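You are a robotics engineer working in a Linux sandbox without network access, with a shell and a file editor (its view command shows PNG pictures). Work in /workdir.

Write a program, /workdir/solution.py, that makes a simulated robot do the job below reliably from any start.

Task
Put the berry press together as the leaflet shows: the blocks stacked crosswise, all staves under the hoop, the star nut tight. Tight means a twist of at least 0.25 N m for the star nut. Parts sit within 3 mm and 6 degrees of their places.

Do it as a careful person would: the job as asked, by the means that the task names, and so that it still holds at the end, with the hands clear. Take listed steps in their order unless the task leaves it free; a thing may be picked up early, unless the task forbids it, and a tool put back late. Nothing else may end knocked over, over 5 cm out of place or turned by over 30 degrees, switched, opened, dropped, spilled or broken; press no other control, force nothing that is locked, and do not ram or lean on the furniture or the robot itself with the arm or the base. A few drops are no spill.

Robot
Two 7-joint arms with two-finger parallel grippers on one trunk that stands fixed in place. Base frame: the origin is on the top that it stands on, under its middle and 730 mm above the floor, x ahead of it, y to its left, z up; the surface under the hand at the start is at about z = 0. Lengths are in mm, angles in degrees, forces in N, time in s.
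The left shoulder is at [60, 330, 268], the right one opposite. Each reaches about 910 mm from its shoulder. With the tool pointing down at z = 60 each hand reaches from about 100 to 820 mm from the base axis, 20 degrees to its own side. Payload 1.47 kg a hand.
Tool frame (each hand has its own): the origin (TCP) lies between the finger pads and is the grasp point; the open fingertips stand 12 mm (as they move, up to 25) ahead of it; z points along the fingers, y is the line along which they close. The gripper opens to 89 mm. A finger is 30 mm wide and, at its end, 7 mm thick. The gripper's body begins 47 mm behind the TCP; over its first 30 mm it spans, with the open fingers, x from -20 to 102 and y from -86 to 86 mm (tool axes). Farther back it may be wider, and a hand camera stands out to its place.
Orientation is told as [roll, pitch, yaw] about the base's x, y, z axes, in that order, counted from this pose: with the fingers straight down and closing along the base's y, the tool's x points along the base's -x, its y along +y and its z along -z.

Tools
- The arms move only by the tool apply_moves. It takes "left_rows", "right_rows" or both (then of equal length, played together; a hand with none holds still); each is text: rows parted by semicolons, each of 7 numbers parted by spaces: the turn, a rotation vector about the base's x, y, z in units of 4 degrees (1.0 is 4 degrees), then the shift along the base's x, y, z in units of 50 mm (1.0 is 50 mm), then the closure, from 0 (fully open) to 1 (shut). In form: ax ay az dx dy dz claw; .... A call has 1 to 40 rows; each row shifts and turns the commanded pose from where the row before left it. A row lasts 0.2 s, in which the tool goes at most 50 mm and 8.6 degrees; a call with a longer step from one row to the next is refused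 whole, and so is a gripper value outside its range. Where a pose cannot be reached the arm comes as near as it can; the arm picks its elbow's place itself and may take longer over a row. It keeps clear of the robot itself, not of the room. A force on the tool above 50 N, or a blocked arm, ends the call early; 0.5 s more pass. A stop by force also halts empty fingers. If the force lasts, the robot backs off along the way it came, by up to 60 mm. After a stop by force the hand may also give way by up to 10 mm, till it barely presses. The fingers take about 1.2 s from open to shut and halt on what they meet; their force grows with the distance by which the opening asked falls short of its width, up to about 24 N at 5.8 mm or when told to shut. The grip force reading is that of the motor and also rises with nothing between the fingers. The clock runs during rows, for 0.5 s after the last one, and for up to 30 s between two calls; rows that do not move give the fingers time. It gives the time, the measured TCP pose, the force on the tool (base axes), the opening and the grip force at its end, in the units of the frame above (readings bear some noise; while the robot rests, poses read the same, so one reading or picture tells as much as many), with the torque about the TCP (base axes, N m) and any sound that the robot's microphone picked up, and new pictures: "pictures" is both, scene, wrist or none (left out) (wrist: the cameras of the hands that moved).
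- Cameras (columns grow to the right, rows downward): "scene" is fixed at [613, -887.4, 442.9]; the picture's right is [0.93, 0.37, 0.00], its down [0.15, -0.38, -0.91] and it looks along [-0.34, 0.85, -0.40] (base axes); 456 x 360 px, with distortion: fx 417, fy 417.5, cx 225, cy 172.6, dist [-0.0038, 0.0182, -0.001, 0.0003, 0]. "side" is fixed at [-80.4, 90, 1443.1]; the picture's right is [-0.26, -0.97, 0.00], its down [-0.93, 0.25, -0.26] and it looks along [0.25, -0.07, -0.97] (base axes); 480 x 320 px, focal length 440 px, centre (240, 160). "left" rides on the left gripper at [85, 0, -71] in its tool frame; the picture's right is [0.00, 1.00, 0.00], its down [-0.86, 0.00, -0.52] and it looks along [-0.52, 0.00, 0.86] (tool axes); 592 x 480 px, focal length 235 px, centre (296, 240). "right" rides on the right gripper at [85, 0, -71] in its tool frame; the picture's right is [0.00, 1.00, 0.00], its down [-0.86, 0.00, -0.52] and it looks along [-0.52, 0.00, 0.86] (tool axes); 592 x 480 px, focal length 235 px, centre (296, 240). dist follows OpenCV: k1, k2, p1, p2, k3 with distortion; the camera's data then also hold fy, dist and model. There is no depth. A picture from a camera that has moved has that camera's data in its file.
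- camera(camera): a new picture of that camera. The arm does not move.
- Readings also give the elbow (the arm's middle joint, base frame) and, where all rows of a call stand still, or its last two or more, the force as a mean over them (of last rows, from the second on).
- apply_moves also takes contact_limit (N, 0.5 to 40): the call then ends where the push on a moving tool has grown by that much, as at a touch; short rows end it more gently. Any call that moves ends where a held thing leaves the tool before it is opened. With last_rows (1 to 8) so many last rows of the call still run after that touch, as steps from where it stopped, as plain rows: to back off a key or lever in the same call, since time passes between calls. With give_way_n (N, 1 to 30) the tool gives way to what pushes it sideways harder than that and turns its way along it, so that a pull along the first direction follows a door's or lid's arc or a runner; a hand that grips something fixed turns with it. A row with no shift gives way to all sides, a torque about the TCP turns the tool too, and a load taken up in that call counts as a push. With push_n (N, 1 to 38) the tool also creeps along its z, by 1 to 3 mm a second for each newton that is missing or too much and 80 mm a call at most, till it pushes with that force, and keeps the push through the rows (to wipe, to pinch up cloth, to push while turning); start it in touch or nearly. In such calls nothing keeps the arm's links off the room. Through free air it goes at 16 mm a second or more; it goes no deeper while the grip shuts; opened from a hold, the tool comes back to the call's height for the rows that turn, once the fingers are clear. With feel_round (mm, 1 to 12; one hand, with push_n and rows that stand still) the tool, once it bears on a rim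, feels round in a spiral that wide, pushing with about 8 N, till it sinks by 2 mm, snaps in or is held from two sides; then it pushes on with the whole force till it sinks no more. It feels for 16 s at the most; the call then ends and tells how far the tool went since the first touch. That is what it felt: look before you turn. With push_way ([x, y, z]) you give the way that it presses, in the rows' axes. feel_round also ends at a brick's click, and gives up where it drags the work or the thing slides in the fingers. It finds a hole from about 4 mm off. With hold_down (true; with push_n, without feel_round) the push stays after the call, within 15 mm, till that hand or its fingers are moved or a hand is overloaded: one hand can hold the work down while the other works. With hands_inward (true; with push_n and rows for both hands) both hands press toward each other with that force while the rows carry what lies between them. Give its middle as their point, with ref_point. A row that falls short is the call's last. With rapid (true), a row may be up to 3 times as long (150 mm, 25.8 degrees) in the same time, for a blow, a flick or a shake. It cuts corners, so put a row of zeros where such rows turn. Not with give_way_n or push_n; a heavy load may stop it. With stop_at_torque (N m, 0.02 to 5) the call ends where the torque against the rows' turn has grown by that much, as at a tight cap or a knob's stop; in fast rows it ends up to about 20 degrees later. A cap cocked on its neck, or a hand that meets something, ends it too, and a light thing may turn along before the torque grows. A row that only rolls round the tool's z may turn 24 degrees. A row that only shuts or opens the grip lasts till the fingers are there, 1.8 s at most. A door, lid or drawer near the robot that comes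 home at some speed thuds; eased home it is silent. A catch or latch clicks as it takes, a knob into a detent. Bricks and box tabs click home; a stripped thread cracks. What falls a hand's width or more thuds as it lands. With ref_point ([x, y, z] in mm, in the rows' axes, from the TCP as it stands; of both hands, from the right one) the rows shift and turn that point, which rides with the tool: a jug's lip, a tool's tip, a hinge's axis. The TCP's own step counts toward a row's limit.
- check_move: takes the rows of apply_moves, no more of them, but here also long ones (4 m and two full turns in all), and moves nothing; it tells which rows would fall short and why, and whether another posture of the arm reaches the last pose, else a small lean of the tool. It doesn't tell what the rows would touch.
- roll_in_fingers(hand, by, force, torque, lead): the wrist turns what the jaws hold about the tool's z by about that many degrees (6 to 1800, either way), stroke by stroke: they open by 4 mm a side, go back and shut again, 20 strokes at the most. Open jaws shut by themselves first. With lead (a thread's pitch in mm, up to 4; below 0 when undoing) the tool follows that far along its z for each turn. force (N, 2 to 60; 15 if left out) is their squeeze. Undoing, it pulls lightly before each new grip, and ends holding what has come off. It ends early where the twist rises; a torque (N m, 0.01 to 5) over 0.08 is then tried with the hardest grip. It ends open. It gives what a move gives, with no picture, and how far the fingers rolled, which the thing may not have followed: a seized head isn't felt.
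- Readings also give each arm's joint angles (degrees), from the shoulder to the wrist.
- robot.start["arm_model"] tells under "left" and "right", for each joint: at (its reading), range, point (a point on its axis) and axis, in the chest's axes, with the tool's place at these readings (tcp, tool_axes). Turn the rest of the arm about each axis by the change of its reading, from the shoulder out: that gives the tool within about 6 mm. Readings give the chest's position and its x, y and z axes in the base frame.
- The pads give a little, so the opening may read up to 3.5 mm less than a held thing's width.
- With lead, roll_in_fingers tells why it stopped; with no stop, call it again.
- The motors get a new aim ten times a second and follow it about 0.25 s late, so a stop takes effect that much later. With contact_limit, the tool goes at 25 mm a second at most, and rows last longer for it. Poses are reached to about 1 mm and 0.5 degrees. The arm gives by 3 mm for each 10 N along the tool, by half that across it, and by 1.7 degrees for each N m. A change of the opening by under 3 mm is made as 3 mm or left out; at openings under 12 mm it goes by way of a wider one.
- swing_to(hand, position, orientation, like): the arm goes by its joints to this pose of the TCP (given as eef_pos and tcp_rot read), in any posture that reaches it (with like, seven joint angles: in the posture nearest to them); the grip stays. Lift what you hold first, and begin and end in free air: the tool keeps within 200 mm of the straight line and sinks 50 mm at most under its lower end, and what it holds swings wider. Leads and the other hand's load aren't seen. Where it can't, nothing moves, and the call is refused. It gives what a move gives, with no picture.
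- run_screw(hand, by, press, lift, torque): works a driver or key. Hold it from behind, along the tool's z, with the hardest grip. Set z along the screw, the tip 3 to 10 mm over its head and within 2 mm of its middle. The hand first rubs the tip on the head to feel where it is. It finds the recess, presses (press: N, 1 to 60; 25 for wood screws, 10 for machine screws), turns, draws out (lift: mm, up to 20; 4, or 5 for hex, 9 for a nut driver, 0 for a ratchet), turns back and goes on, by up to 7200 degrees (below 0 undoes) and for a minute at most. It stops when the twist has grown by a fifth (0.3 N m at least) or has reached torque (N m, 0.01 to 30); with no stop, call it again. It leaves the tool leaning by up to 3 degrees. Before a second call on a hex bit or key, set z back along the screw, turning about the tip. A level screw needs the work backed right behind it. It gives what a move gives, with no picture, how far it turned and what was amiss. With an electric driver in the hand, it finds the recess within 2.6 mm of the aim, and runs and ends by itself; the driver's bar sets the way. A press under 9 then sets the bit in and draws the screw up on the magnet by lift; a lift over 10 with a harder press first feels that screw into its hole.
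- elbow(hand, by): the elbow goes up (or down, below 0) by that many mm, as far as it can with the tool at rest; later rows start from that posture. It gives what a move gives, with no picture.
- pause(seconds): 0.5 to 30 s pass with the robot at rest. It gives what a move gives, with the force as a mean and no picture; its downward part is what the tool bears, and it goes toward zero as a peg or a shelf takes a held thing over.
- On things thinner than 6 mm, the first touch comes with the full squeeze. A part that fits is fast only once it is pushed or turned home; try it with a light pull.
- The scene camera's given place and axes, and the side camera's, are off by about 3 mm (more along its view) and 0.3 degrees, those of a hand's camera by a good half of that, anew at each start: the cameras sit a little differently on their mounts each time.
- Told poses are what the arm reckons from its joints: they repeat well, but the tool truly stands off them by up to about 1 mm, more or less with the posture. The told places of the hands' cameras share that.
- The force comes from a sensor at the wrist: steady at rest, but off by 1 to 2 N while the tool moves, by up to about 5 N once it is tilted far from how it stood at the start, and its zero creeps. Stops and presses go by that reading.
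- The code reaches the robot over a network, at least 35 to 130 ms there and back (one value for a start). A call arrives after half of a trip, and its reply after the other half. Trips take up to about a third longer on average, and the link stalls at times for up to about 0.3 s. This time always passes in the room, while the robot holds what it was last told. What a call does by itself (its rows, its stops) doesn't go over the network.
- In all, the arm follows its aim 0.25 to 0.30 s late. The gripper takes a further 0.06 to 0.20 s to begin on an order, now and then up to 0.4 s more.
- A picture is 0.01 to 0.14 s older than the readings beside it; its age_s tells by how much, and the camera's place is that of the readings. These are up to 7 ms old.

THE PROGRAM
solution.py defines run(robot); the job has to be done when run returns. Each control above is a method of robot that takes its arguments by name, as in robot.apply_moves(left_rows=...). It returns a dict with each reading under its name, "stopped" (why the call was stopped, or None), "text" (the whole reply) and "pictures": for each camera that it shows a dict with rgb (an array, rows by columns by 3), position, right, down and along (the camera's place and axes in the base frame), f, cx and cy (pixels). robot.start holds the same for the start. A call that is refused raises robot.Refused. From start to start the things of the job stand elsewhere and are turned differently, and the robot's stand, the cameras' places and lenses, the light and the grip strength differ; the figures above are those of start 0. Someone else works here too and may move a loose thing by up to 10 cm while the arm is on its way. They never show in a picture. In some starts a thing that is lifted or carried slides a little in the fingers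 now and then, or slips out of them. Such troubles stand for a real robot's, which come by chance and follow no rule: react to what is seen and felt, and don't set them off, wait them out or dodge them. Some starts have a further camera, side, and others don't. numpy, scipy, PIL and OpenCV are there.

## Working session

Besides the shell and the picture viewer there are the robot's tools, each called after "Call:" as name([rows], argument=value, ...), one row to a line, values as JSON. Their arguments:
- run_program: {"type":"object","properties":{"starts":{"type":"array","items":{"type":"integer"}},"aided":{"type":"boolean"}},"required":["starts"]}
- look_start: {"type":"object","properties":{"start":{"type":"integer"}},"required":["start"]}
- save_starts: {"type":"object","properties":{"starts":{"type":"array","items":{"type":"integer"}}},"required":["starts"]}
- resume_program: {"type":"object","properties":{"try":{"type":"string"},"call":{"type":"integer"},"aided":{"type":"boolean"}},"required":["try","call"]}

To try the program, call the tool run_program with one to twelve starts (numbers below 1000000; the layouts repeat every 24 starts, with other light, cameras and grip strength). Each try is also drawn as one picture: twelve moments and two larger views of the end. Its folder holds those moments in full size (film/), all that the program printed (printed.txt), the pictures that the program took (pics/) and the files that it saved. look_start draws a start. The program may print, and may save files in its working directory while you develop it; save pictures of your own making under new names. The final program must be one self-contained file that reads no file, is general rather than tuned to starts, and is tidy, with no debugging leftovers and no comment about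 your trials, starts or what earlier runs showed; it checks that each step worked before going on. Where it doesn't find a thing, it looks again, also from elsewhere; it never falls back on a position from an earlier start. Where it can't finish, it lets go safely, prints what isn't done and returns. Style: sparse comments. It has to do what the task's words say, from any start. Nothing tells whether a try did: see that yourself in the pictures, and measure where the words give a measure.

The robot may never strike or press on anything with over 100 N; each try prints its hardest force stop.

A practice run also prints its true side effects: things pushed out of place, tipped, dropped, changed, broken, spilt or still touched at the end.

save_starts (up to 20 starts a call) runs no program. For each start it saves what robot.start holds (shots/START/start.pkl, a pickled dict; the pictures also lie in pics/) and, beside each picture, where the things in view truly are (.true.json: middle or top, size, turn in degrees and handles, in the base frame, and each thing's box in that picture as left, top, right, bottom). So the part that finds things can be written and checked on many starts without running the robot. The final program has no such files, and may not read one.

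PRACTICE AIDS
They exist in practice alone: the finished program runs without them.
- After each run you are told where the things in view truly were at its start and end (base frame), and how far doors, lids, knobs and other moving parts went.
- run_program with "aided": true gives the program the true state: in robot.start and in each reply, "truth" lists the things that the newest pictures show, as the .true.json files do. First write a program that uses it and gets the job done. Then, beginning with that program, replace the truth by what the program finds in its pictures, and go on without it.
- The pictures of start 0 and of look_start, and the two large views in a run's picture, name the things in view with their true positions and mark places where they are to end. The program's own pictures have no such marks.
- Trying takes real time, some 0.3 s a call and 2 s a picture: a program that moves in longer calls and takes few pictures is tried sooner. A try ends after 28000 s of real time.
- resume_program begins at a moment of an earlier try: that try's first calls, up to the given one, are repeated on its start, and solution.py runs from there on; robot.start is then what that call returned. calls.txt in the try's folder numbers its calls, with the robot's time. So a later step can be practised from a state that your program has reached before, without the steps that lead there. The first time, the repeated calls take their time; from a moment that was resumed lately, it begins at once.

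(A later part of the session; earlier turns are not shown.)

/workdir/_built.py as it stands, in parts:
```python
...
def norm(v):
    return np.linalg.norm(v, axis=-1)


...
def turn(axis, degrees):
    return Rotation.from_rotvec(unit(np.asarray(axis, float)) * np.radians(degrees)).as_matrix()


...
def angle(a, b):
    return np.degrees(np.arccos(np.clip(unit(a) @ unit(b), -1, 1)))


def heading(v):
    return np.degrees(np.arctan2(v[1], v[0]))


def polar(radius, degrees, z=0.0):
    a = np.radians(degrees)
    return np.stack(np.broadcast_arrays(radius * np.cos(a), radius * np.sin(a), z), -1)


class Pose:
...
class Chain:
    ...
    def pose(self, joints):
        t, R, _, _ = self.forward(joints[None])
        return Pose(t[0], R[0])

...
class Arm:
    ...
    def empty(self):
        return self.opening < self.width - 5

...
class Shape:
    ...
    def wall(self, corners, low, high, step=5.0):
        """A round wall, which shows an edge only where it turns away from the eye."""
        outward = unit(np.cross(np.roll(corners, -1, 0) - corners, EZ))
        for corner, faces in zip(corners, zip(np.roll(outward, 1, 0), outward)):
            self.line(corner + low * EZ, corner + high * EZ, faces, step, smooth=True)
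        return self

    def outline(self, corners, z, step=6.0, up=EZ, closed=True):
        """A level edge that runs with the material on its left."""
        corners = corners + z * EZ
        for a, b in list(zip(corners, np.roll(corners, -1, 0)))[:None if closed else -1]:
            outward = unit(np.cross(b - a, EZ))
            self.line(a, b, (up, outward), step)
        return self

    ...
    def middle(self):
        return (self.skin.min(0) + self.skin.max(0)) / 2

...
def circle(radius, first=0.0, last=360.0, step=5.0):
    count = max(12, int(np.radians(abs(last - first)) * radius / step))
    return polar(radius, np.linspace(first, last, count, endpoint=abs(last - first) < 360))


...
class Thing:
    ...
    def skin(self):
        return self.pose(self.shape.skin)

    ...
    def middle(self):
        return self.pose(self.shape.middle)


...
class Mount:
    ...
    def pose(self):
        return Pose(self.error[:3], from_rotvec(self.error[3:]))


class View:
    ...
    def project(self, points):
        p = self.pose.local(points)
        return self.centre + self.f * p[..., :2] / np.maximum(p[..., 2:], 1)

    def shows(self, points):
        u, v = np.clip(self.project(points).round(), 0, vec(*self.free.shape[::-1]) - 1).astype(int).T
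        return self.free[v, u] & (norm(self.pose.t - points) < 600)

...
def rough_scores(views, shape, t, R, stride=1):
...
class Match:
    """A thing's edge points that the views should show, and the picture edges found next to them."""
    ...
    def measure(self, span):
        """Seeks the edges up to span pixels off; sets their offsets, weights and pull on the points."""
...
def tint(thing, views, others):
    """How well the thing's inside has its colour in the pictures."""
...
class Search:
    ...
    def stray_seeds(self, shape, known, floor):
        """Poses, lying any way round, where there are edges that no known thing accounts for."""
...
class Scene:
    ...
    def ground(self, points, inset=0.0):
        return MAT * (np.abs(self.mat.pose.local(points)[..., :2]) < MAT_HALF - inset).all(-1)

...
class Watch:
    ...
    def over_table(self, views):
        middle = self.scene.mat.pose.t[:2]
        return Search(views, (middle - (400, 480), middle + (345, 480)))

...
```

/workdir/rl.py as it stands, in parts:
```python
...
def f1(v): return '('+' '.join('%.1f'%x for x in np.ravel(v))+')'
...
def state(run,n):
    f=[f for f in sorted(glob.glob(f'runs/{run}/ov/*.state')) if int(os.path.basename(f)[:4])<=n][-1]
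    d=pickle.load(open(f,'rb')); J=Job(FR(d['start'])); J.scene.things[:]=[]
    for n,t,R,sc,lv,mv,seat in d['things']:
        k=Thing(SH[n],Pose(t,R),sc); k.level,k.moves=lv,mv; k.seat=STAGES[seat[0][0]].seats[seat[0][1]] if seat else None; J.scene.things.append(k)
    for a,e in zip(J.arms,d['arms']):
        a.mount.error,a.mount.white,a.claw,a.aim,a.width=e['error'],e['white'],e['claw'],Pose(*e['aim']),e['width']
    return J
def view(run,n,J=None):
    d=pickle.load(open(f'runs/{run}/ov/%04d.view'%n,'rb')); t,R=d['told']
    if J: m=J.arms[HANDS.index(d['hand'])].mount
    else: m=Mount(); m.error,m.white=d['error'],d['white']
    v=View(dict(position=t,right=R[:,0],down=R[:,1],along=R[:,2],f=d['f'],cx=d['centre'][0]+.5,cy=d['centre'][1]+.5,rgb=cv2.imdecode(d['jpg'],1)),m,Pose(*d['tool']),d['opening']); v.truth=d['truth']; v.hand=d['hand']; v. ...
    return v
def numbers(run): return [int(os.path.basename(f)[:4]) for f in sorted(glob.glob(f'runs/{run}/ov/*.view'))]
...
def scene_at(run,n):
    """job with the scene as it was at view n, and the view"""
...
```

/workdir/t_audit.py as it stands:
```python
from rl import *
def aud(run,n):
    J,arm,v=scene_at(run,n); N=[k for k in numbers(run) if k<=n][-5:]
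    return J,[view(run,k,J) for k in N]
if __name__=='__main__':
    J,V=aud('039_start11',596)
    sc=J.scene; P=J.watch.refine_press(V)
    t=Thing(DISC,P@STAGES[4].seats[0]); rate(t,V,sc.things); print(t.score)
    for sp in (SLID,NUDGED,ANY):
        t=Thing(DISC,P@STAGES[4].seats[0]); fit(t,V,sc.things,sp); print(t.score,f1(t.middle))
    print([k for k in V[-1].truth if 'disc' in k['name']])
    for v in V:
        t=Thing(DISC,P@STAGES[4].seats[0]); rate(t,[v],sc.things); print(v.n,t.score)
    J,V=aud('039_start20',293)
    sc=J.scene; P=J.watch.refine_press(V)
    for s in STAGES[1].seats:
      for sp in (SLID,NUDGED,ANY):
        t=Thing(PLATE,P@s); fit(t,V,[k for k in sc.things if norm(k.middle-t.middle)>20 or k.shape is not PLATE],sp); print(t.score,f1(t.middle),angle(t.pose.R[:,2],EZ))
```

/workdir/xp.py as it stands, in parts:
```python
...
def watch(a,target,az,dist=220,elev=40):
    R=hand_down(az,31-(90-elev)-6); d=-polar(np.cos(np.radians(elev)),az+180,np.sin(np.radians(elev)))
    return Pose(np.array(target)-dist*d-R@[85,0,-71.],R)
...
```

```bash
cd /workdir && for s in 67 71 73 75 77; do echo == $s; grep -A400 "INJECT drop star" runs/047_start$s/log.txt | grep -v '^.\{15\} *\. \|press moved' | cut -c1-170 | head -14; done
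```

```text
== 67
 922  1440 1703 INJECT drop star nut share 0.33 (339.2 26.1 190.7)
 925  1444 1706 TROUBLE injected drop
 926  1444 1707 FIND ([array([339.2 ,  26.1 , 190.68]), array([327.13,  25.72,  75.65]), array([339.2 ,  26.1 , 190.68])],) 0
 999  1503 1754 AUDIT 5
 999  1503 1755    refine star nut (340.0 25.9 152.4) y44.4 t0.1 sc0.42L moved (0.1 0.1 0.0) 0.0  True
 999  1503 1755      star nut (340.0 25.9 152.4) y44.4 t0.1 sc0.42L LOOSE  
 999  1503 1755 SURVEY  ['(1.6 -0.5 2.6 2.1 1.2 0.9)', '(0.6 1.4 -0.5 -0.1 0.2 0.2)'] missing []
 999  1503 1755      star nut (340.0 25.9 152.4) y44.4 t0.1 sc0.42L 
 999  1503 1755 PLAN star nut 0.0s star nut (340.0 25.9 152.4) y44.4 t0.1 sc0.42L left final to (340.0 26.0 132.1) gap 28.5 30.0 cost 0.7 0.0 0.6 w 44 op 66 56 tilt 0 0
1005  1509 1759    refine star nut (339.9 24.0 152.4) y104.1 t0.1 sc0.36L moved (-0.1 -1.8 0.0) 0.3  
1013  1697 2125   NUT TOP 1.6413601349978535
1014  1699 2127 END undone [] robot time 1887
== 71
 619  1056 1335 INJECT drop star nut share 0.20 (290.6 75.5 196.6)
 622  1060 1338 TROUBLE injected drop
 623  1061 1338 FIND ([array([290.57,  75.56, 196.62]), array([278.11,  75.66,  75.65]), array([290.57,  75.56, 196.62])],) 0
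 696  1120 1389 AUDIT 5
 696  1120 1389    refine star nut (290.7 75.3 152.4) y43.8 t0.0 sc0.43L moved (-0.2 0.0 0.0) 0.1  True
 696  1120 1389      star nut (290.7 75.3 152.4) y43.8 t0.0 sc0.43L LOOSE  
 696  1120 1389 SURVEY  ['(0.1 0.3 -3.9 -0.7 0.6 2.2)', '(-0.8 -0.3 2.2 -1.3 -1.3 -0.9)'] missing []
 696  1120 1389      star nut (290.7 75.3 152.4) y43.8 t0.0 sc0.43L 
 696  1120 1389 PLAN star nut 0.0s star nut (290.7 75.3 152.4) y43.8 t0.0 sc0.43L left final to (291.2 75.1 132.1) gap 29.4 30.0 cost 0.7 0.0 0.6 w 44 op 66 56 tilt 0 0
 702  1127 1395    refine star nut (291.1 72.6 152.4) y103.6 t0.0 sc0.44L moved (0.4 -2.7 0.0) 0.1  
 710  1313 1769   NUT TOP 1.6413601349978535
 711  1316 1771 END undone [] robot time 1537
== 73
 648  1124 1376 INJECT drop star nut share 0.39 (339.7 -74.8 188.2)
 651  1128 1379 TROUBLE injected drop
 652  1129 1380 FIND ([array([339.68, -74.77, 188.25]), array([327.44, -74.43,  75.65]), array([339.68, -74.77, 188.25])],) 0
 724  1188 1431 AUDIT 5
 724  1188 1431    refine star nut (338.2 -74.6 152.6) y33.9 t0.1 sc0.46L moved (-0.3 -0.0 0.0) 0.7  True
 724  1188 1431      star nut (338.2 -74.6 152.6) y33.9 t0.1 sc0.46L LOOSE  
 724  1188 1431 SURVEY  ['(-0.5 2.8 -3.1 2.1 3.0 -3.3)', '(1.1 -0.7 -5.1 -2.0 -0.9 1.6)'] missing []
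 724  1188 1431      star nut (338.2 -74.6 152.6) y33.9 t0.1 sc0.46L 
 724  1188 1431 PLAN star nut 0.0s star nut (338.2 -74.6 152.6) y33.9 t0.1 sc0.46L right final to (339.2 -74.4 132.1) gap 29.0 30.0 cost 0.5 0.0 0.6 w 44 op 66 56 tilt 0 
 730  1194 1435    refine star nut (338.9 -74.8 152.6) y-145.8 t0.1 sc0.46L moved (0.7 -0.2 0.0) 0.3  
 738  1381 1812   NUT TOP 1.5413601349978592
 739  1383 1813 END undone [] robot time 1583
== 75
== 77
```

```bash
cd /workdir && for s in 75 77; do echo == $s; grep -E "SURVEY|FIND|TROUBLE|PLAN|star nut" runs/047_start$s/log.txt | grep -v "PLAN st[ar][vai]\|PLAN [lu].*blocks\|PLAN half" | cut -c1-190 | head -14; done; ./lg 047_start69 197 213 all
```

```text
== 75
 100   125  284 SURVEY  ['(1.5 -0.6 0.7 0.6 0.8 -0.7)', '(1.5 0.5 -0.4 0.4 -0.5 -0.4)'] missing []
 100   125  284      star nut (568.8 -357.5 21.8) y39.5 t68.8 sc0.44 
 174   287  429 TROUBLE no clear way for the left arm
 218   371  513 TROUBLE the block is out of reach this way
 227   384  523 TROUBLE no clear way for the right arm
 263   457  595 TROUBLE the block has slipped out
 264   458  597 FIND ([array([229.69,  93.31,  48.72])],) 0
 265   459  599 SURVEY the left hand did not get through ['(1.5 -0.6 0.7 0.6 0.8 -0.7)', '(1.5 0.5 -0.4 0.4 -0.5 -0.4)'] missing [('block', 1)]
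 265   459  599 TROUBLE in recover the left hand did not get through
 265   459  599 FIND ([array([229.69,  93.31,  48.72])],) 1
 341   512  654 SURVEY  ['(1.5 -0.6 0.7 0.6 0.8 -0.7)', '(1.5 0.5 -0.4 0.4 -0.5 -0.4)'] missing []
 375   581  715 TROUBLE the block has slid in the fingers
 376   582  717   REPLAN put 4
 386   598  734 TROUBLE could not make out or take hold of: block
== 77
 102   131  292 SURVEY  ['(-0.4 1.1 -1.3 0.5 0.8 0.6)', '(0.5 0.1 0.1 -0.9 -1.3 0.3)'] missing []
 102   131  292      star nut (281.4 -234.5 31.5) y49.7 t0.0 sc0.43L 
 177   305  448 TROUBLE no clear way for the right arm
 279   487  643 PLAN thrust disc 0.1s thrust disc (390.2 -244.6 12.9) y-0.0 t0.0 sc0.92L right final to (339.5 -73.9 112.6) gap 17.8 6.7 cost 0.5 0.0 0.5 w 58 op 80 70 tilt 0 0
 475   824 1039 TROUBLE could not make out or take hold of: stave
 475   824 1039 FIND ([array([365.56, 225.58,  58.02])],) 0
 534   866 1081 SURVEY  ['(-0.4 1.1 -1.3 0.5 0.8 0.6)', '(0.5 0.1 0.1 -0.9 -1.3 0.3)'] missing []
 595   985 1198 PLAN hoop 0.5s hoop (345.3 -399.5 17.3) y-0.0 t0.0 sc0.92L right final to (339.9 -75.2 126.2) gap 30.0 3.2 cost 0.6 0.0 7.5 w 23 op 45 35 tilt 0 0
 615  1020 1234 PLAN star nut 0.0s star nut (281.4 -234.5 31.5) y49.7 t0.0 sc0.43L left final to (339.4 -73.8 132.1) gap 30.0 30.0 cost 0.8 0.0 0.6 w 44 op 66 56 tilt 0 0
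 622  1035 1243    refine star nut (281.9 -235.2 31.5) y111.2 t0.0 sc0.49L moved (0.5 -0.7 -0.0) 1.5  
 626  1044 1256 TROUBLE the left arm was stopped on its way
 627  1045 1256 FIND ([array([ 286.2 , -227.  ,  193.85])],) 0
 824  1230 1420 SURVEY  ['(-0.4 1.1 -1.3 0.5 0.8 0.6)', '(0.5 0.1 0.1 -0.9 -1.3 0.3)'] missing [('star nut', 1)]
 824  1230 1420 PLAN failed star nut could not make out or take hold of: a part
 197   330  492       . apply r (341.4 55.3 197.5) (-0.5 -30.0 -89.7) F (0.0 -0.2 -0.5) op 86.0 j7 -26 
 198   332  493       . swing r (269.8 -469.6 349.9) (0.0 0.0 80.0) F (0.2 -0.1 -0.1) op 86.0 j7 66 
 199   333  494       . apply l (270.2 469.5 350.4) (0.0 0.2 -80.1) F (0.5 0.0 0.1) op 88.7 j7 66 
 200   339  497       . swing l (168.7 289.0 196.2) (0.0 44.9 4.7) F (0.8 -0.1 0.2) op 88.7 j7 -170 
 203   344  501       . apply l (168.2 289.0 75.0) (0.1 44.9 4.8) F (0.7 -0.2 0.2) op 88.7 j7 -174 
 204   344  501    refine block (154.2 288.1 11.0) y93.6 t90.0 sc0.68L moved (-0.1 -0.0 -0.0) 0.9  
 205   349  504       . apply l (168.3 288.7 24.4) (0.1 45.0 3.8) F (0.6 -0.2 0.2) op 88.7 j7 -141 
 206   351  505       . apply l (168.6 288.8 24.6) (0.1 45.0 3.8) F (0.7 0.0 0.4) op 74.0 j7 -141 
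 207   352  506       . apply l (168.8 288.8 32.6) (0.1 45.0 3.8) F (0.7 0.0 -0.3) op 74.0 j7 -142 
 207   352  506 TROUBLE the left hand did not get through
 208   353  507       . apply l (168.9 288.8 32.5) (0.1 45.0 3.8) F (0.7 0.0 -0.2) op 74.0 j7 -142 
 208   353  507   REPLAN put 2
 209   354  508       . apply l (168.9 288.8 32.5) (0.1 45.0 3.8) F (0.8 0.0 -0.2) op 74.0 j7 -142 
 209   354  508 TROUBLE the left hand did not get through
 210   354  509       . apply l (168.9 288.8 32.5) (0.1 45.0 3.8) F (0.7 0.0 -0.3) op 74.0 j7 -142 
 210   354  509   REPLAN put 2
 211   355  510       . apply l (168.9 288.8 32.5) (0.1 45.0 3.8) F (0.6 0.0 -0.2) op 74.0 j7 -142 
 211   355  510 TROUBLE the left hand did not get through
 212   356  511       . apply l (168.9 288.8 32.5) (0.1 45.0 3.8) F (0.7 0.1 -0.3) op 74.0 j7 -142 
 212   356  511   REPLAN put 2
 213   357  512       . apply l (168.9 288.8 32.5) (0.1 45.0 3.8) F (0.8 0.0 -0.2) op 74.0 j7 -142 
 213   357  512 TROUBLE the left hand did not get through
```

```bash
cd /workdir && grep -E "SURVEY|FIND|TROUBLE|PLAN|star nut" runs/047_start75/log.txt | awk '$1>600' | grep -v "PLAN staves" | cut -c1-190 | head -14; ./lg 047_start77 620 630 all; ./lg 047_start69 200 207 all | grep CHECK; sed -n 195,205p runs/047_start69/calls.txt
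```

```text
 656   889 1020 SURVEY  ['(1.5 -0.6 0.7 0.6 0.8 -0.7)', '(1.5 0.5 -0.4 0.4 -0.5 -0.4)'] missing []
 656   889 1020 PLAN thrust disc 0.5s thrust disc (387.1 -245.1 12.8) y0.0 t0.0 sc0.87L right final to (339.6 -75.2 112.6) gap 10.4 7.1 cost 1.4 0.0 0.5 w 58 op 80 70 tilt 0 0
 910  1341 1478 PLAN hoop 0.5s hoop (345.0 -399.7 17.0) y0.0 t0.0 sc0.90L right final to (339.8 -74.4 126.2) gap 30.0 3.2 cost 0.6 0.0 7.5 w 23 op 45 35 tilt 0 0
 930  1372 1511 PLAN star nut 0.2s star nut (568.8 -357.5 21.8) y39.5 t68.8 sc0.44 right ASIDE to (355.1 -354.9 8.0) gap 30.0 30.0 cost 3.0 2.0 10.2 w 49.5 op 71.5 61.5 tilt 12 60
 936  1382 1517    refine star nut (569.7 -358.0 21.7) y-99.4 t69.0 sc0.36 moved (0.8 -0.4 0.0) 0.4  
 939  1390 1522 TROUBLE the right hand did not get through
 940  1391 1523 FIND ([array([ 570.16, -350.57,  141.04])],) 0
1138  1562 1681 SURVEY  ['(1.5 -0.6 0.7 0.6 0.8 -0.7)', '(1.5 0.5 -0.4 0.4 -0.5 -0.4)'] missing [('star nut', 1)]
1138  1562 1681 PLAN failed star nut could not make out or take hold of: a part
1138  1562 1681 TROUBLE could not make out or take hold of: a part
1138  1562 1681 FIND ([],) 1
1333  1742 1834 SURVEY  ['(1.5 -0.6 0.7 0.6 0.8 -0.7)', '(1.5 0.5 -0.4 0.4 -0.5 -0.4)'] missing [('star nut', 1)]
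1333  1742 1834 PLAN failed star nut could not make out or take hold of: a part
1333  1742 1834 TROUBLE could not make out or take hold of: a part
 621  1035 1242       . apply l (280.8 -234.3 113.4) (0.0 -0.1 109.6) F (0.4 0.0 0.4) op 65.7 j7 -2 
 622  1035 1243    refine star nut (281.9 -235.2 31.5) y111.2 t0.0 sc0.49L moved (0.5 -0.7 -0.0) 1.5  
 623  1038 1245       . apply l (281.9 -235.8 63.6) (0.1 -0.1 111.0) F (0.4 -0.2 0.5) op 65.7 j7 -0 
 624  1040 1250       . apply l (281.7 -235.9 63.7) (0.0 0.0 111.2) F (0.3 0.0 0.4) op 43.3 j7 -0 
 625  1043 1253       . apply l (281.6 -235.7 224.0) (0.0 -0.1 111.1) F (0.6 0.2 -1.5) op 43.3 j7 -0 
 626  1044 1256       . swing l (285.3 -227.4 225.5) (0.1 0.0 120.5) F (0.0 -0.7 -0.3) op 19.6 j7 8 stopped (left hand): the held thing left the tool
 626  1044 1256    SOUND ['thud']
 626  1044 1256 TROUBLE the left arm was stopped on its way
 627  1045 1256       . apply l (286.5 -227.4 226.1) (0.1 0.1 120.4) F (0.3 0.1 0.2) op 0.0 j7 8 
 627  1045 1256 FIND ([array([ 286.2 , -227.  ,  193.85])],) 0
 629  1049 1259       . apply l (269.8 409.3 223.1) (-0.3 35.0 -0.1) F (0.6 0.5 0.3) op 0.0 j7 -166 
 630  1052 1260       . apply l (270.1 409.2 222.4) (-0.1 35.0 -0.1) F (0.3 0.1 0.5) op 88.8 j7 -166 
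195 338.6 s swing_to
196 338.7 s check_move
197 338.7 s camera
198 344.2 s apply_moves
199 344.3 s camera
200 349.0 s apply_moves
201 350.9 s apply_moves
202 351.9 s apply_moves
203 352.8 s apply_moves
204 353.7 s apply_moves
205 354.5 s apply_moves
```

View /workdir/runs/047_start77/film.png

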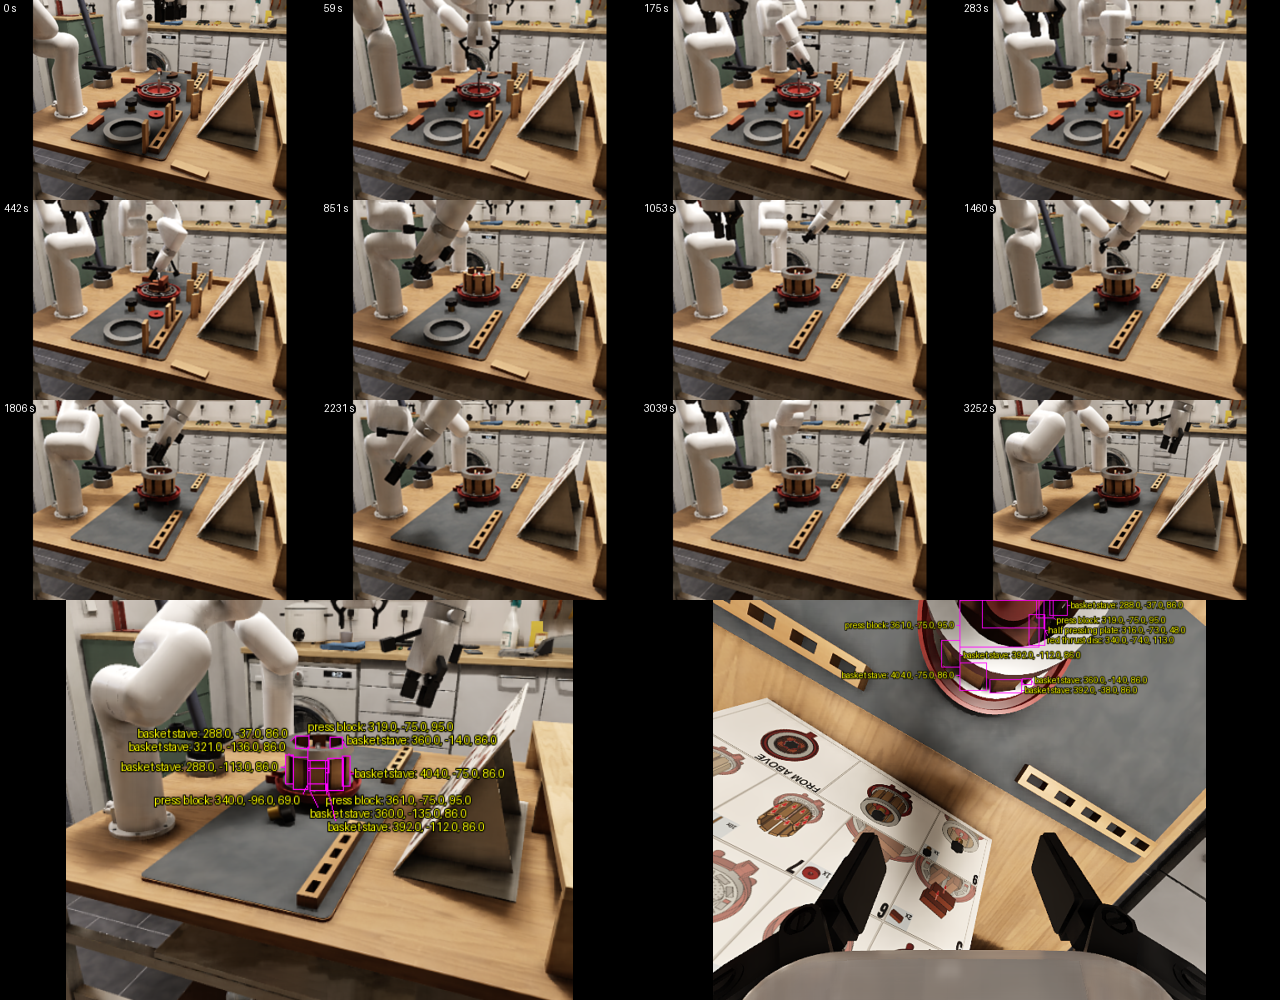

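```bash
cd /workdir && ./lg 047_start75 934 941 all; cat > t_tmp.py <<'EOF'
from rl import *
import sys
def crops(run,a,b,p,out,size=50,k=3):
    J=state(run,a); ims=[]
    for n in numbers(run):
        if a<=n<=b:
            v=view(run,n,J)
            if v.shows(np.array([p]))[0] and norm(v.pose.t-p)<420:
                u,w=v.project(np.array([p]))[0].round().astype(int); im=np.pad(v.rgb,((size,size),(size,size),(0,0)))[w:w+2*size,u:u+2*size,::-1]
                im=cv2.resize(im,None,fx=k,fy=k,interpolation=cv2.INTER_CUBIC); cv2.putText(im,str(n),(5,20),0,.6,(0,255,0),2); ims.append(im)
    ims=ims[:12]
    while len(ims)%4: ims.append(ims[0]*0)
    cv2.imwrite(out,np.vstack([np.hstack(ims[i:i+4]) for i in range(0,len(ims),4)]))
if __name__=='__main__':
    crops('047_start77',628,824,vec(290,-235,25),'/tmp/a.png')
EOF
cp t_tmp.py t_crops.py; python t_crops.py; python -c "
import cv2
im=cv2.imread('/workdir/runs/047_start75/film.png'); cv2.imwrite('/tmp/b.png',im[200:])"
```

```text
 935  1382 1517       . apply r (585.6 -349.2 90.6) (9.4 -8.5 169.4) F (-0.6 0.1 0.5) op 71.6 j7 15 
 936  1382 1517    refine star nut (569.7 -358.0 21.7) y-99.4 t69.0 sc0.36 moved (0.8 -0.4 0.0) 0.4  
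 937  1386 1519       . apply r (585.4 -357.5 40.2) (9.4 -8.6 169.4) F (-0.8 -0.1 0.4) op 71.6 j7 15 
 938  1388 1520       . apply r (585.5 -357.5 40.5) (9.4 -8.5 169.4) F (-0.6 0.3 0.7) op 49.6 j7 15 
 939  1390 1522       . apply r (586.0 -350.1 159.8) (9.2 -8.5 169.0) F (-0.6 0.1 0.5) op 10.4 j7 14 stopped in row 10 (right hand): the held thing left the tool
 939  1390 1522 TROUBLE the right hand did not get through
 940  1391 1523       . apply r (586.0 -350.1 159.8) (9.2 -8.5 169.0) F (-0.5 0.2 0.5) op 0.0 j7 14 
 940  1391 1523 FIND ([array([ 570.16, -350.57,  141.04])],) 0
 941  1392 1523       . apply r (585.8 -350.3 197.3) (9.2 -8.5 169.0) F (-0.7 0.1 0.1) op 0.0 j7 13 
```

View /tmp/a.png

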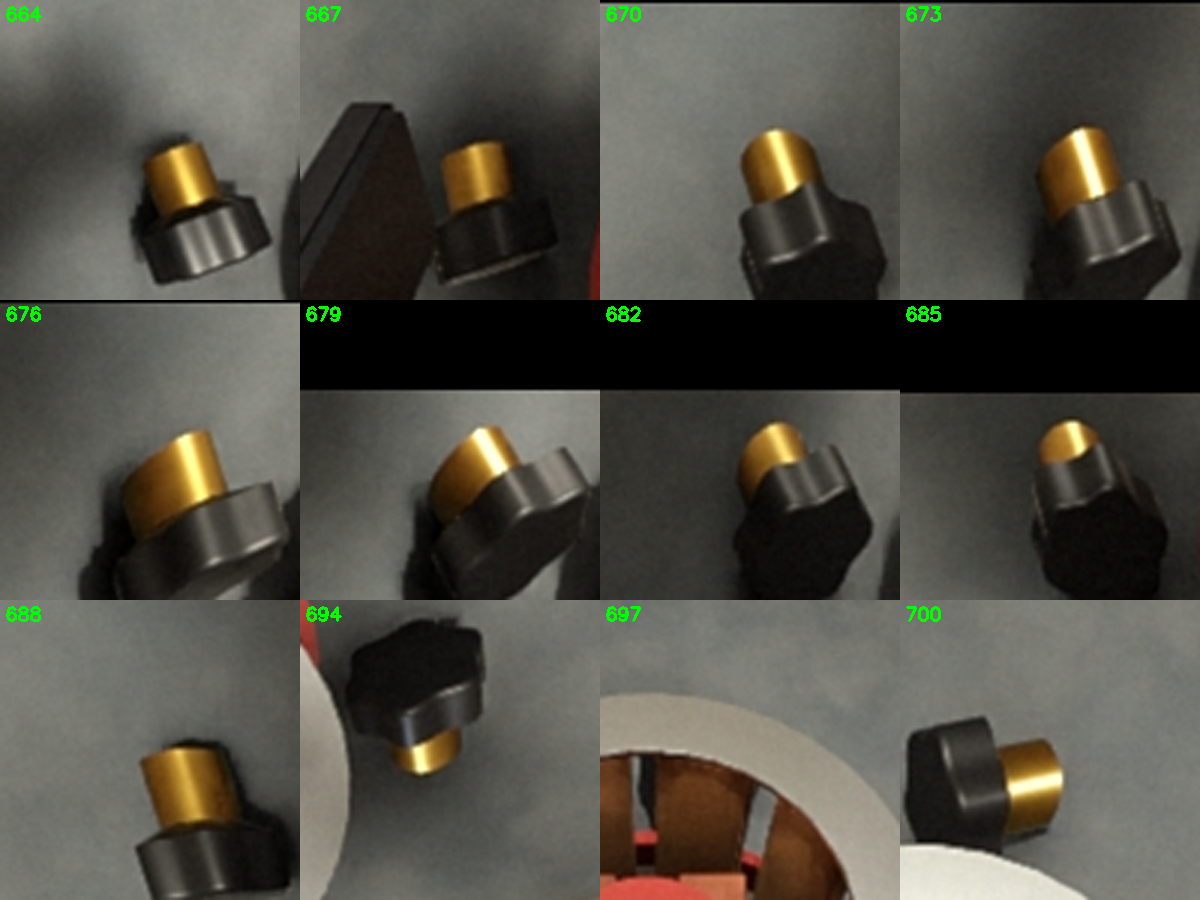

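View /tmp/b.png

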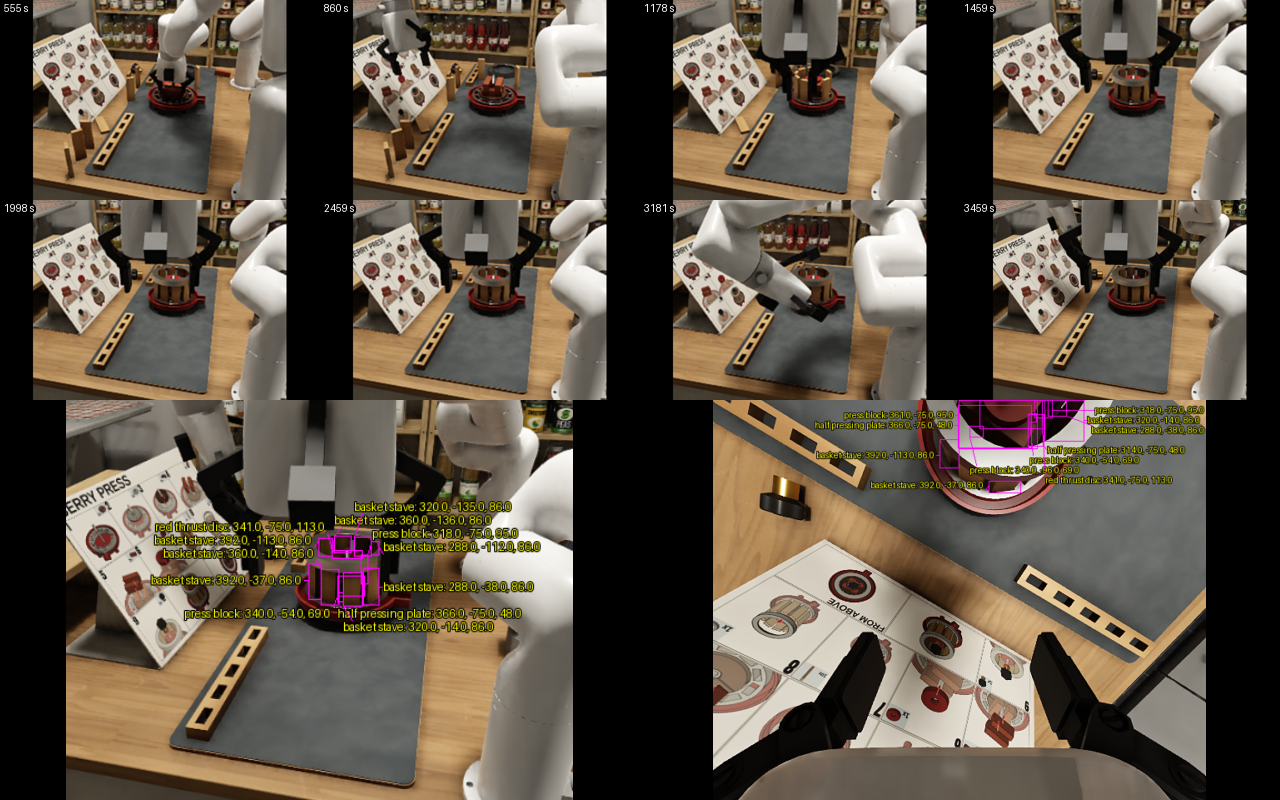

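```bash
cd /workdir && cat > t_nut2.py <<'EOF'
from rl import *
import time
def rounds(run,a,b):
    J,arm,v=scene_at(run,max(n for n in numbers(run) if n<=b)); J.scene.things[:]=[t for t in J.scene.things if t.shape is not NUT]
    return J,[view(run,n,J) for n in numbers(run) if a<=n<=b]
def show(t): return '%s tilt %.0f yaw %.0f sc %.2f'%(f1(t.middle),angle(t.pose.R[:,2],EZ),heading(t.pose.R[:,2]),t.score)
if __name__=='__main__':
  for run,a,b,p in (('047_start77',628,686,vec(290,-235,25)),('047_start75',941,999,vec(560,-300,25))):
    J,V=rounds(run,a,b); sc=J.scene; s=J.watch.over_table(V); print(run,len(V))
    seeds=s.stray_seeds(NUT,sc.things,0)
    for k in range(0,len(seeds),12): print('  spot',show(seeds[k]))
    near=[t for t in seeds if norm(t.middle-p)<90]
    for t in near[:12]:
        a=show(t); m=fit(t,V,sc.things); print(a,'->',show(t),'edge %.2f tint %.2f'%(m.score,tint(t,V,sc.things)))
EOF
OMP_NUM_THREADS=1 python t_nut2.py
```

```text
047_start77 18
  spot (624.7 394.9 28.7) tilt 90 yaw -90 sc 0.37
  spot (652.7 394.9 28.7) tilt 90 yaw -90 sc 0.36
  spot (658.7 363.9 28.7) tilt 90 yaw 90 sc 0.33
  spot (657.2 164.4 28.7) tilt 90 yaw 90 sc 0.25
  spot (381.2 394.9 28.7) tilt 90 yaw -90 sc 0.38
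  spot (424.2 402.9 28.7) tilt 90 yaw -90 sc 0.35
  spot (94.7 177.4 26.7) tilt 75 yaw -90 sc 0.21
  spot (82.7 -179.1 28.7) tilt 90 yaw -90 sc 0.22
  spot (64.7 -497.6 26.7) tilt 75 yaw -90 sc 0.23
  spot (573.7 -516.1 26.7) tilt 75 yaw -90 sc 0.27
047_start75 18
  spot (547.5 -293.4 26.7) tilt 75 yaw 15 sc 0.43
  spot (623.5 394.6 28.7) tilt 90 yaw -90 sc 0.36
  spot (427.0 398.6 26.7) tilt 75 yaw 90 sc 0.36
  spot (659.0 365.1 28.7) tilt 90 yaw 90 sc 0.32
  spot (352.0 394.6 28.7) tilt 90 yaw -90 sc 0.40
  spot (78.0 176.1 26.7) tilt 75 yaw -90 sc 0.23
  spot (211.0 402.6 28.7) tilt 90 yaw -90 sc 0.30
  spot (148.5 -46.4 26.7) tilt 75 yaw 90 sc 0.23
  spot (65.5 -516.4 26.7) tilt 75 yaw -90 sc 0.21
  spot (623.5 -517.4 26.7) tilt 75 yaw -90 sc 0.25
(547.5 -293.4 26.7) tilt 75 yaw 15 sc 0.43 -> (549.2 -294.6 21.0) tilt 83 yaw 14 sc 0.30 edge 0.39 tint 0.77
(551.5 -293.4 26.7) tilt 75 yaw 15 sc 0.41 -> (549.3 -294.7 21.5) tilt 82 yaw 13 sc 0.33 edge 0.41 tint 0.81
(531.5 -309.4 28.7) tilt 90 yaw 180 sc 0.40 -> (531.9 -309.2 25.0) tilt 88 yaw -179 sc 0.02 edge 0.29 tint 0.07
(547.5 -293.4 28.7) tilt 90 yaw 15 sc 0.40 -> (548.7 -295.0 20.8) tilt 87 yaw 11 sc 0.31 edge 0.38 tint 0.82
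(547.5 -289.4 26.7) tilt 75 yaw 15 sc 0.37 -> (549.0 -292.5 23.4) tilt 78 yaw 19 sc 0.33 edge 0.37 tint 0.87
(547.5 -297.4 28.7) tilt 90 yaw 15 sc 0.37 -> (548.7 -295.2 20.7) tilt 87 yaw 11 sc 0.31 edge 0.38 tint 0.81
(531.5 -305.4 28.7) tilt 90 yaw 180 sc 0.37 -> (532.0 -305.6 23.9) tilt 88 yaw -178 sc 0.02 edge 0.29 tint 0.08
(531.5 -297.4 28.7) tilt 90 yaw 180 sc 0.36 -> (531.8 -297.6 23.7) tilt 88 yaw -179 sc 0.04 edge 0.29 tint 0.15
(531.5 -301.4 28.7) tilt 90 yaw 180 sc 0.36 -> (532.3 -304.0 23.9) tilt 89 yaw 179 sc 0.03 edge 0.31 tint 0.09
(555.5 -309.4 28.7) tilt 90 yaw 105 sc 0.36 -> (555.3 -308.4 27.9) tilt 89 yaw 105 sc 0.19 edge 0.25 tint 0.74
(551.5 -297.4 26.7) tilt 75 yaw 0 sc 0.35 -> (550.3 -295.9 22.5) tilt 79 yaw 8 sc 0.30 edge 0.33 tint 0.90
(551.5 -301.4 26.7) tilt 75 yaw 0 sc 0.35 -> (551.8 -304.0 23.0) tilt 77 yaw 5 sc 0.24 edge 0.30 tint 0.78
```

```bash
cd /workdir && cat > t_tmp.py <<'EOF'
from t_nut2 import *
def sheet(V,t,things,out,size=40,k=4,most=12):
    ims=[]
    for v in V:
        p=t.middle
        if v.shows(p[None])[0] and norm(v.pose.t-p)<420:
            u,w=v.project(p[None])[0].round().astype(int); im=np.pad(v.rgb,((size,size),(size,size),(0,0)))[w:w+2*size,u:u+2*size,::-1]
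            im=cv2.resize(im,None,fx=k,fy=k,interpolation=cv2.INTER_CUBIC); im=(255*(im/255.)**.7).astype(np.uint8); cv2.putText(im,str(v.n),(5,20),0,.6,(0,255,0),2)
            m=Match(t,[v],things)
            if not len(m.index): continue
            m.measure(2)
            for (a,b),c in zip((v.project(t.pose(t.shape.points[m.index]))-(u-size,w-size)+.5)*k-.5,m.closeness): cv2.circle(im,(int(a*16),int(b*16)),20,(0,255,0) if c>.5 else (0,0,255),-1,cv2.LINE_AA,4)
            ims.append(im)
    ims=ims[:most]
    while len(ims)%4: ims.append(ims[0]*0)
    cv2.imwrite(out,np.vstack([np.hstack(ims[i:i+4]) for i in range(0,len(ims),4)]))
def brute(J,V,p):
    turns=np.array([turn(EZ,yaw)@turn(EY,tilt)@turn(EZ,r) for tilt in (70,80) for yaw in range(0,360,15) for r in (0,30)])
    c=-turns@NUT.middle; c[:,2]=J.scene.ground(p)-(turns[:,2]@NUT.skin.T).min(1)
    steps=vec(*itertools.product(range(-40,41,4),range(-40,41,4),[0])); W=sorted((v for v in V if v.shows(p[None])[0]),key=lambda v:norm(v.pose.t-p))[:5]
    t,R=(p*(1,1,0)+steps[:,None]+c).reshape(-1,3),np.tile(turns,(len(steps),1,1)); sc=rough_scores(W,NUT,t,R,3)
    T=[Thing(NUT,Pose(t[n],R[n]),sc[n]) for n in np.argsort(-sc)[:12]]
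    for k in T: fit(k,V,J.scene.things)
    return max(T,key=lambda k:k.score)
if __name__=='__main__':
    J,V=rounds('047_start77',628,701); t=brute(J,V,vec(300,-210,25)); print(show(t),tint(t,V,J.scene.things),t.skin[:,2].min()); sheet(V,t,J.scene.things,'/tmp/a.png')
EOF
cp t_tmp.py t_nut3.py; OMP_NUM_THREADS=1 python t_nut3.py
```

```text
(314.4 -218.4 28.7) tilt 74 yaw 20 sc 0.43 1.0 8.26736592620186
```

View /tmp/a.png

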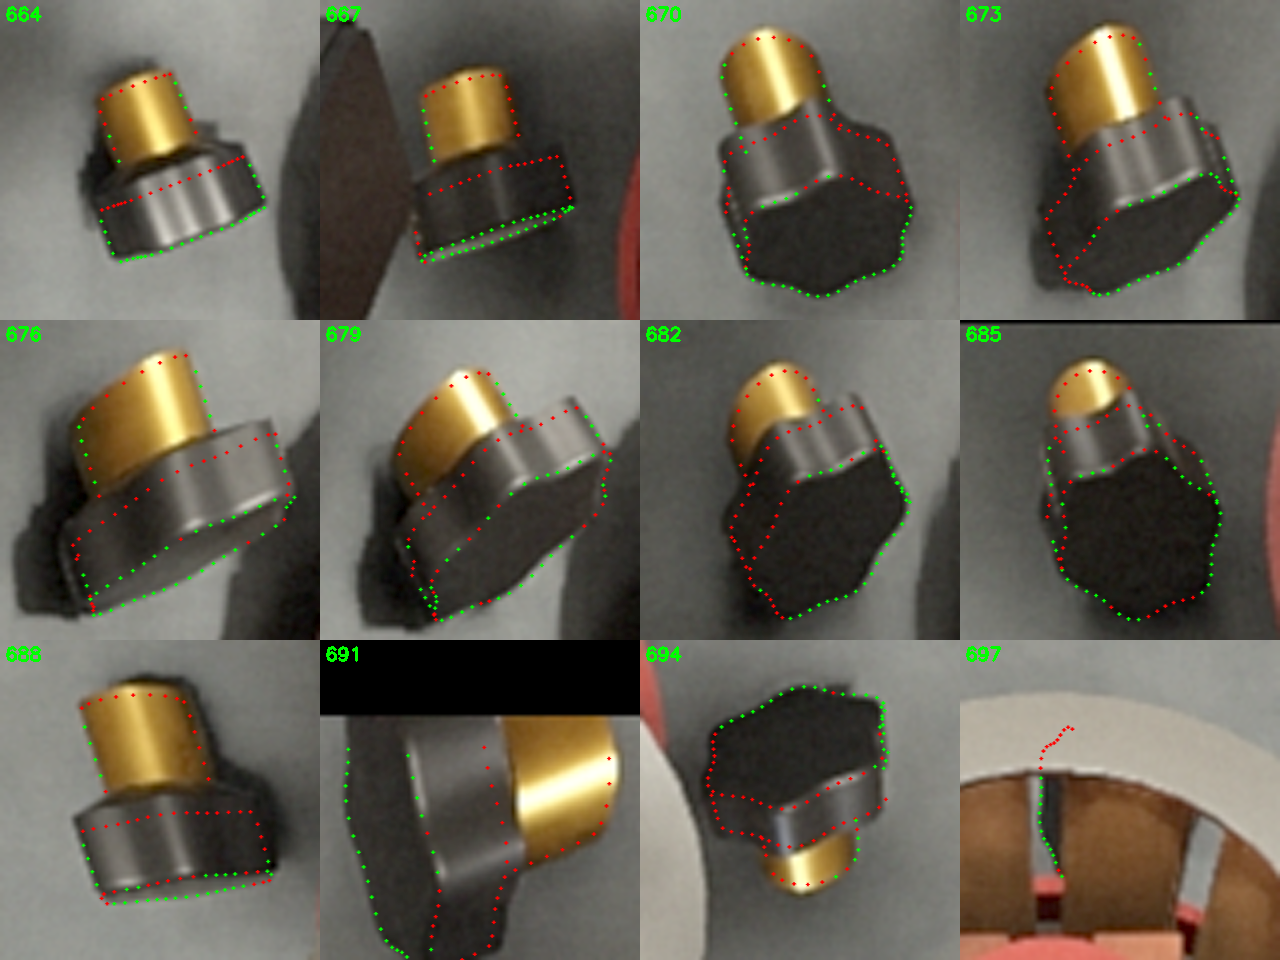

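```bash
cd /workdir && cat > t_nut4.py <<'EOF'
from t_nut3 import *
from t_audit import aud
sets=[]
J,V=rounds('047_start77',628,824); t=brute(J,V[:18],vec(300,-210,25)); sets.append((J,[v for v in V if norm(v.pose.t-t.middle)<400 and v.shows(t.middle[None])[0]],t))
J,V=rounds('047_start75',941,1138); t=brute(J,V[:18],vec(550,-295,25)); sets.append((J,[v for v in V if norm(v.pose.t-t.middle)<400 and v.shows(t.middle[None])[0]],t))
for s in (66,68,70,72):
    run='047_start%d'%s; n=[int(l.split()[0]) for l in open(f'runs/{run}/log.txt') if 'SURVEY' in l][0]
    J=state(run,n); t=J.scene.all(NUT)[0]; J.scene.things.remove(t); V=[view(run,k,J) for k in numbers(run) if k<=n]
    sets.append((J,[v for v in V if norm(v.pose.t-t.middle)<400 and v.shows(t.middle[None])[0]],t))
def build(p):
    a=np.arange(0,360,7.5); c=np.cos(np.radians(6*a))
    n=NUT; n.points,n.tangents=np.empty((2,0,3)); n.faces=np.empty((0,2,3)); n.smooth=np.empty(0,bool)
    n.outline(polar(p['r1']+p['a1']*c,a),p['z1']).outline(polar(p['r2']+p['a2']*c,a),p['z2'],up=-EZ).outline(circle(p['rb'],step=4),0,up=-EZ)
    n.wall(circle(p['rw'],step=4),1,21,4).wall(polar(p['rl'],np.arange(0,360,60)),p['z2']+1.5,p['z1']-2,4)
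P0=[t.pose for _,_,t in sets]
def ev(p,verbose=False):
    build(p); s=[]
    for (J,V,t),pose in zip(sets,P0):
        t.pose=pose; m=fit(t,V,J.scene.things,ANY,(4,3,2,2)); s.append(m.score)
        if verbose: print('  ',show(t),len(V),'origin z %.1f'%t.pose.t[2],'low %.1f'%t.skin[:,2].min())
    return np.mean(s)
p=dict(z1=46,r1=22.9,a1=1.83,z2=30.5,r2=22.9,a2=1.83,rb=13,rw=13,rl=24.6); print(ev(p,1))
p.update(z1=47.5,z2=29); best=ev(p,1); P0=[t.pose for _,_,t in sets]
for step in (1,.5,.25):
  for k in list(p)*2:
    for d in (step,-step):
        q=dict(p); q[k]+=d*(.5 if k[0]=='a' else 1); s=ev(q)
        if s>best: best,p=s,q; P0=[t.pose for _,_,t in sets]; break
  print(round(best,3),p,flush=True)
ev(p,1); sheet(sets[0][1],sets[0][2],sets[0][0].scene.things,'/tmp/a.png')
EOF
OMP_NUM_THREADS=1 python t_nut4.py
```

```text
   (314.5 -218.5 28.5) tilt 74 yaw 20 sc 0.41 25 origin z 22.0 low 8.2
   (548.4 -295.1 21.6) tilt 88 yaw 12 sc 0.35 13 origin z 20.6 low -1.0
   (297.8 -245.4 31.7) tilt 2 yaw -176 sc 0.55 16 origin z 8.2 low 7.7
   (215.0 -478.5 31.1) tilt 2 yaw -51 sc 0.56 2 origin z 7.6 low 7.2
   (267.8 -227.4 31.5) tilt 2 yaw -175 sc 0.52 25 origin z 8.0 low 7.7
   (281.6 -262.4 32.2) tilt 1 yaw -144 sc 0.49 13 origin z 8.7 low 8.4
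0.4955766674805933
   (313.1 -219.0 27.9) tilt 74 yaw 20 sc 0.51 25 origin z 21.3 low 7.6
   (547.9 -295.1 21.4) tilt 89 yaw 11 sc 0.42 13 origin z 21.1 low -1.3
   (297.6 -245.1 30.4) tilt 2 yaw -149 sc 0.59 16 origin z 6.9 low 6.5
   (215.1 -478.4 29.7) tilt 2 yaw -53 sc 0.62 2 origin z 6.3 low 5.9
   (267.8 -227.7 30.0) tilt 1 yaw 172 sc 0.56 25 origin z 6.5 low 6.2
   (281.7 -262.7 30.7) tilt 1 yaw -167 sc 0.56 13 origin z 7.2 low 7.0
0.623 {'z1': 48.5, 'r1': 22.9, 'a1': 1.83, 'z2': 28, 'r2': 23.9, 'a2': 1.83, 'rb': 14, 'rw': 14, 'rl': 25.6}
0.633 {'z1': 48.0, 'r1': 22.9, 'a1': 1.83, 'z2': 28.5, 'r2': 23.9, 'a2': 1.83, 'rb': 14, 'rw': 14, 'rl': 26.1}
0.634 {'z1': 48.0, 'r1': 22.9, 'a1': 1.955, 'z2': 28.5, 'r2': 23.9, 'a2': 1.83, 'rb': 14, 'rw': 14, 'rl': 25.85}
   (312.9 -219.0 26.7) tilt 74 yaw 20 sc 0.58 25 origin z 20.0 low 6.4
   (548.1 -295.2 20.4) tilt 89 yaw 11 sc 0.45 13 origin z 20.0 low -2.2
   (297.4 -245.2 30.3) tilt 2 yaw 162 sc 0.70 16 origin z 6.8 low 6.5
   (214.8 -479.0 29.3) tilt 1 yaw 5 sc 0.67 2 origin z 5.8 low 5.5
   (267.4 -228.3 29.5) tilt 1 yaw 121 sc 0.62 25 origin z 6.0 low 5.8
   (282.0 -263.3 30.5) tilt 1 yaw 162 sc 0.65 13 origin z 7.0 low 6.8
```

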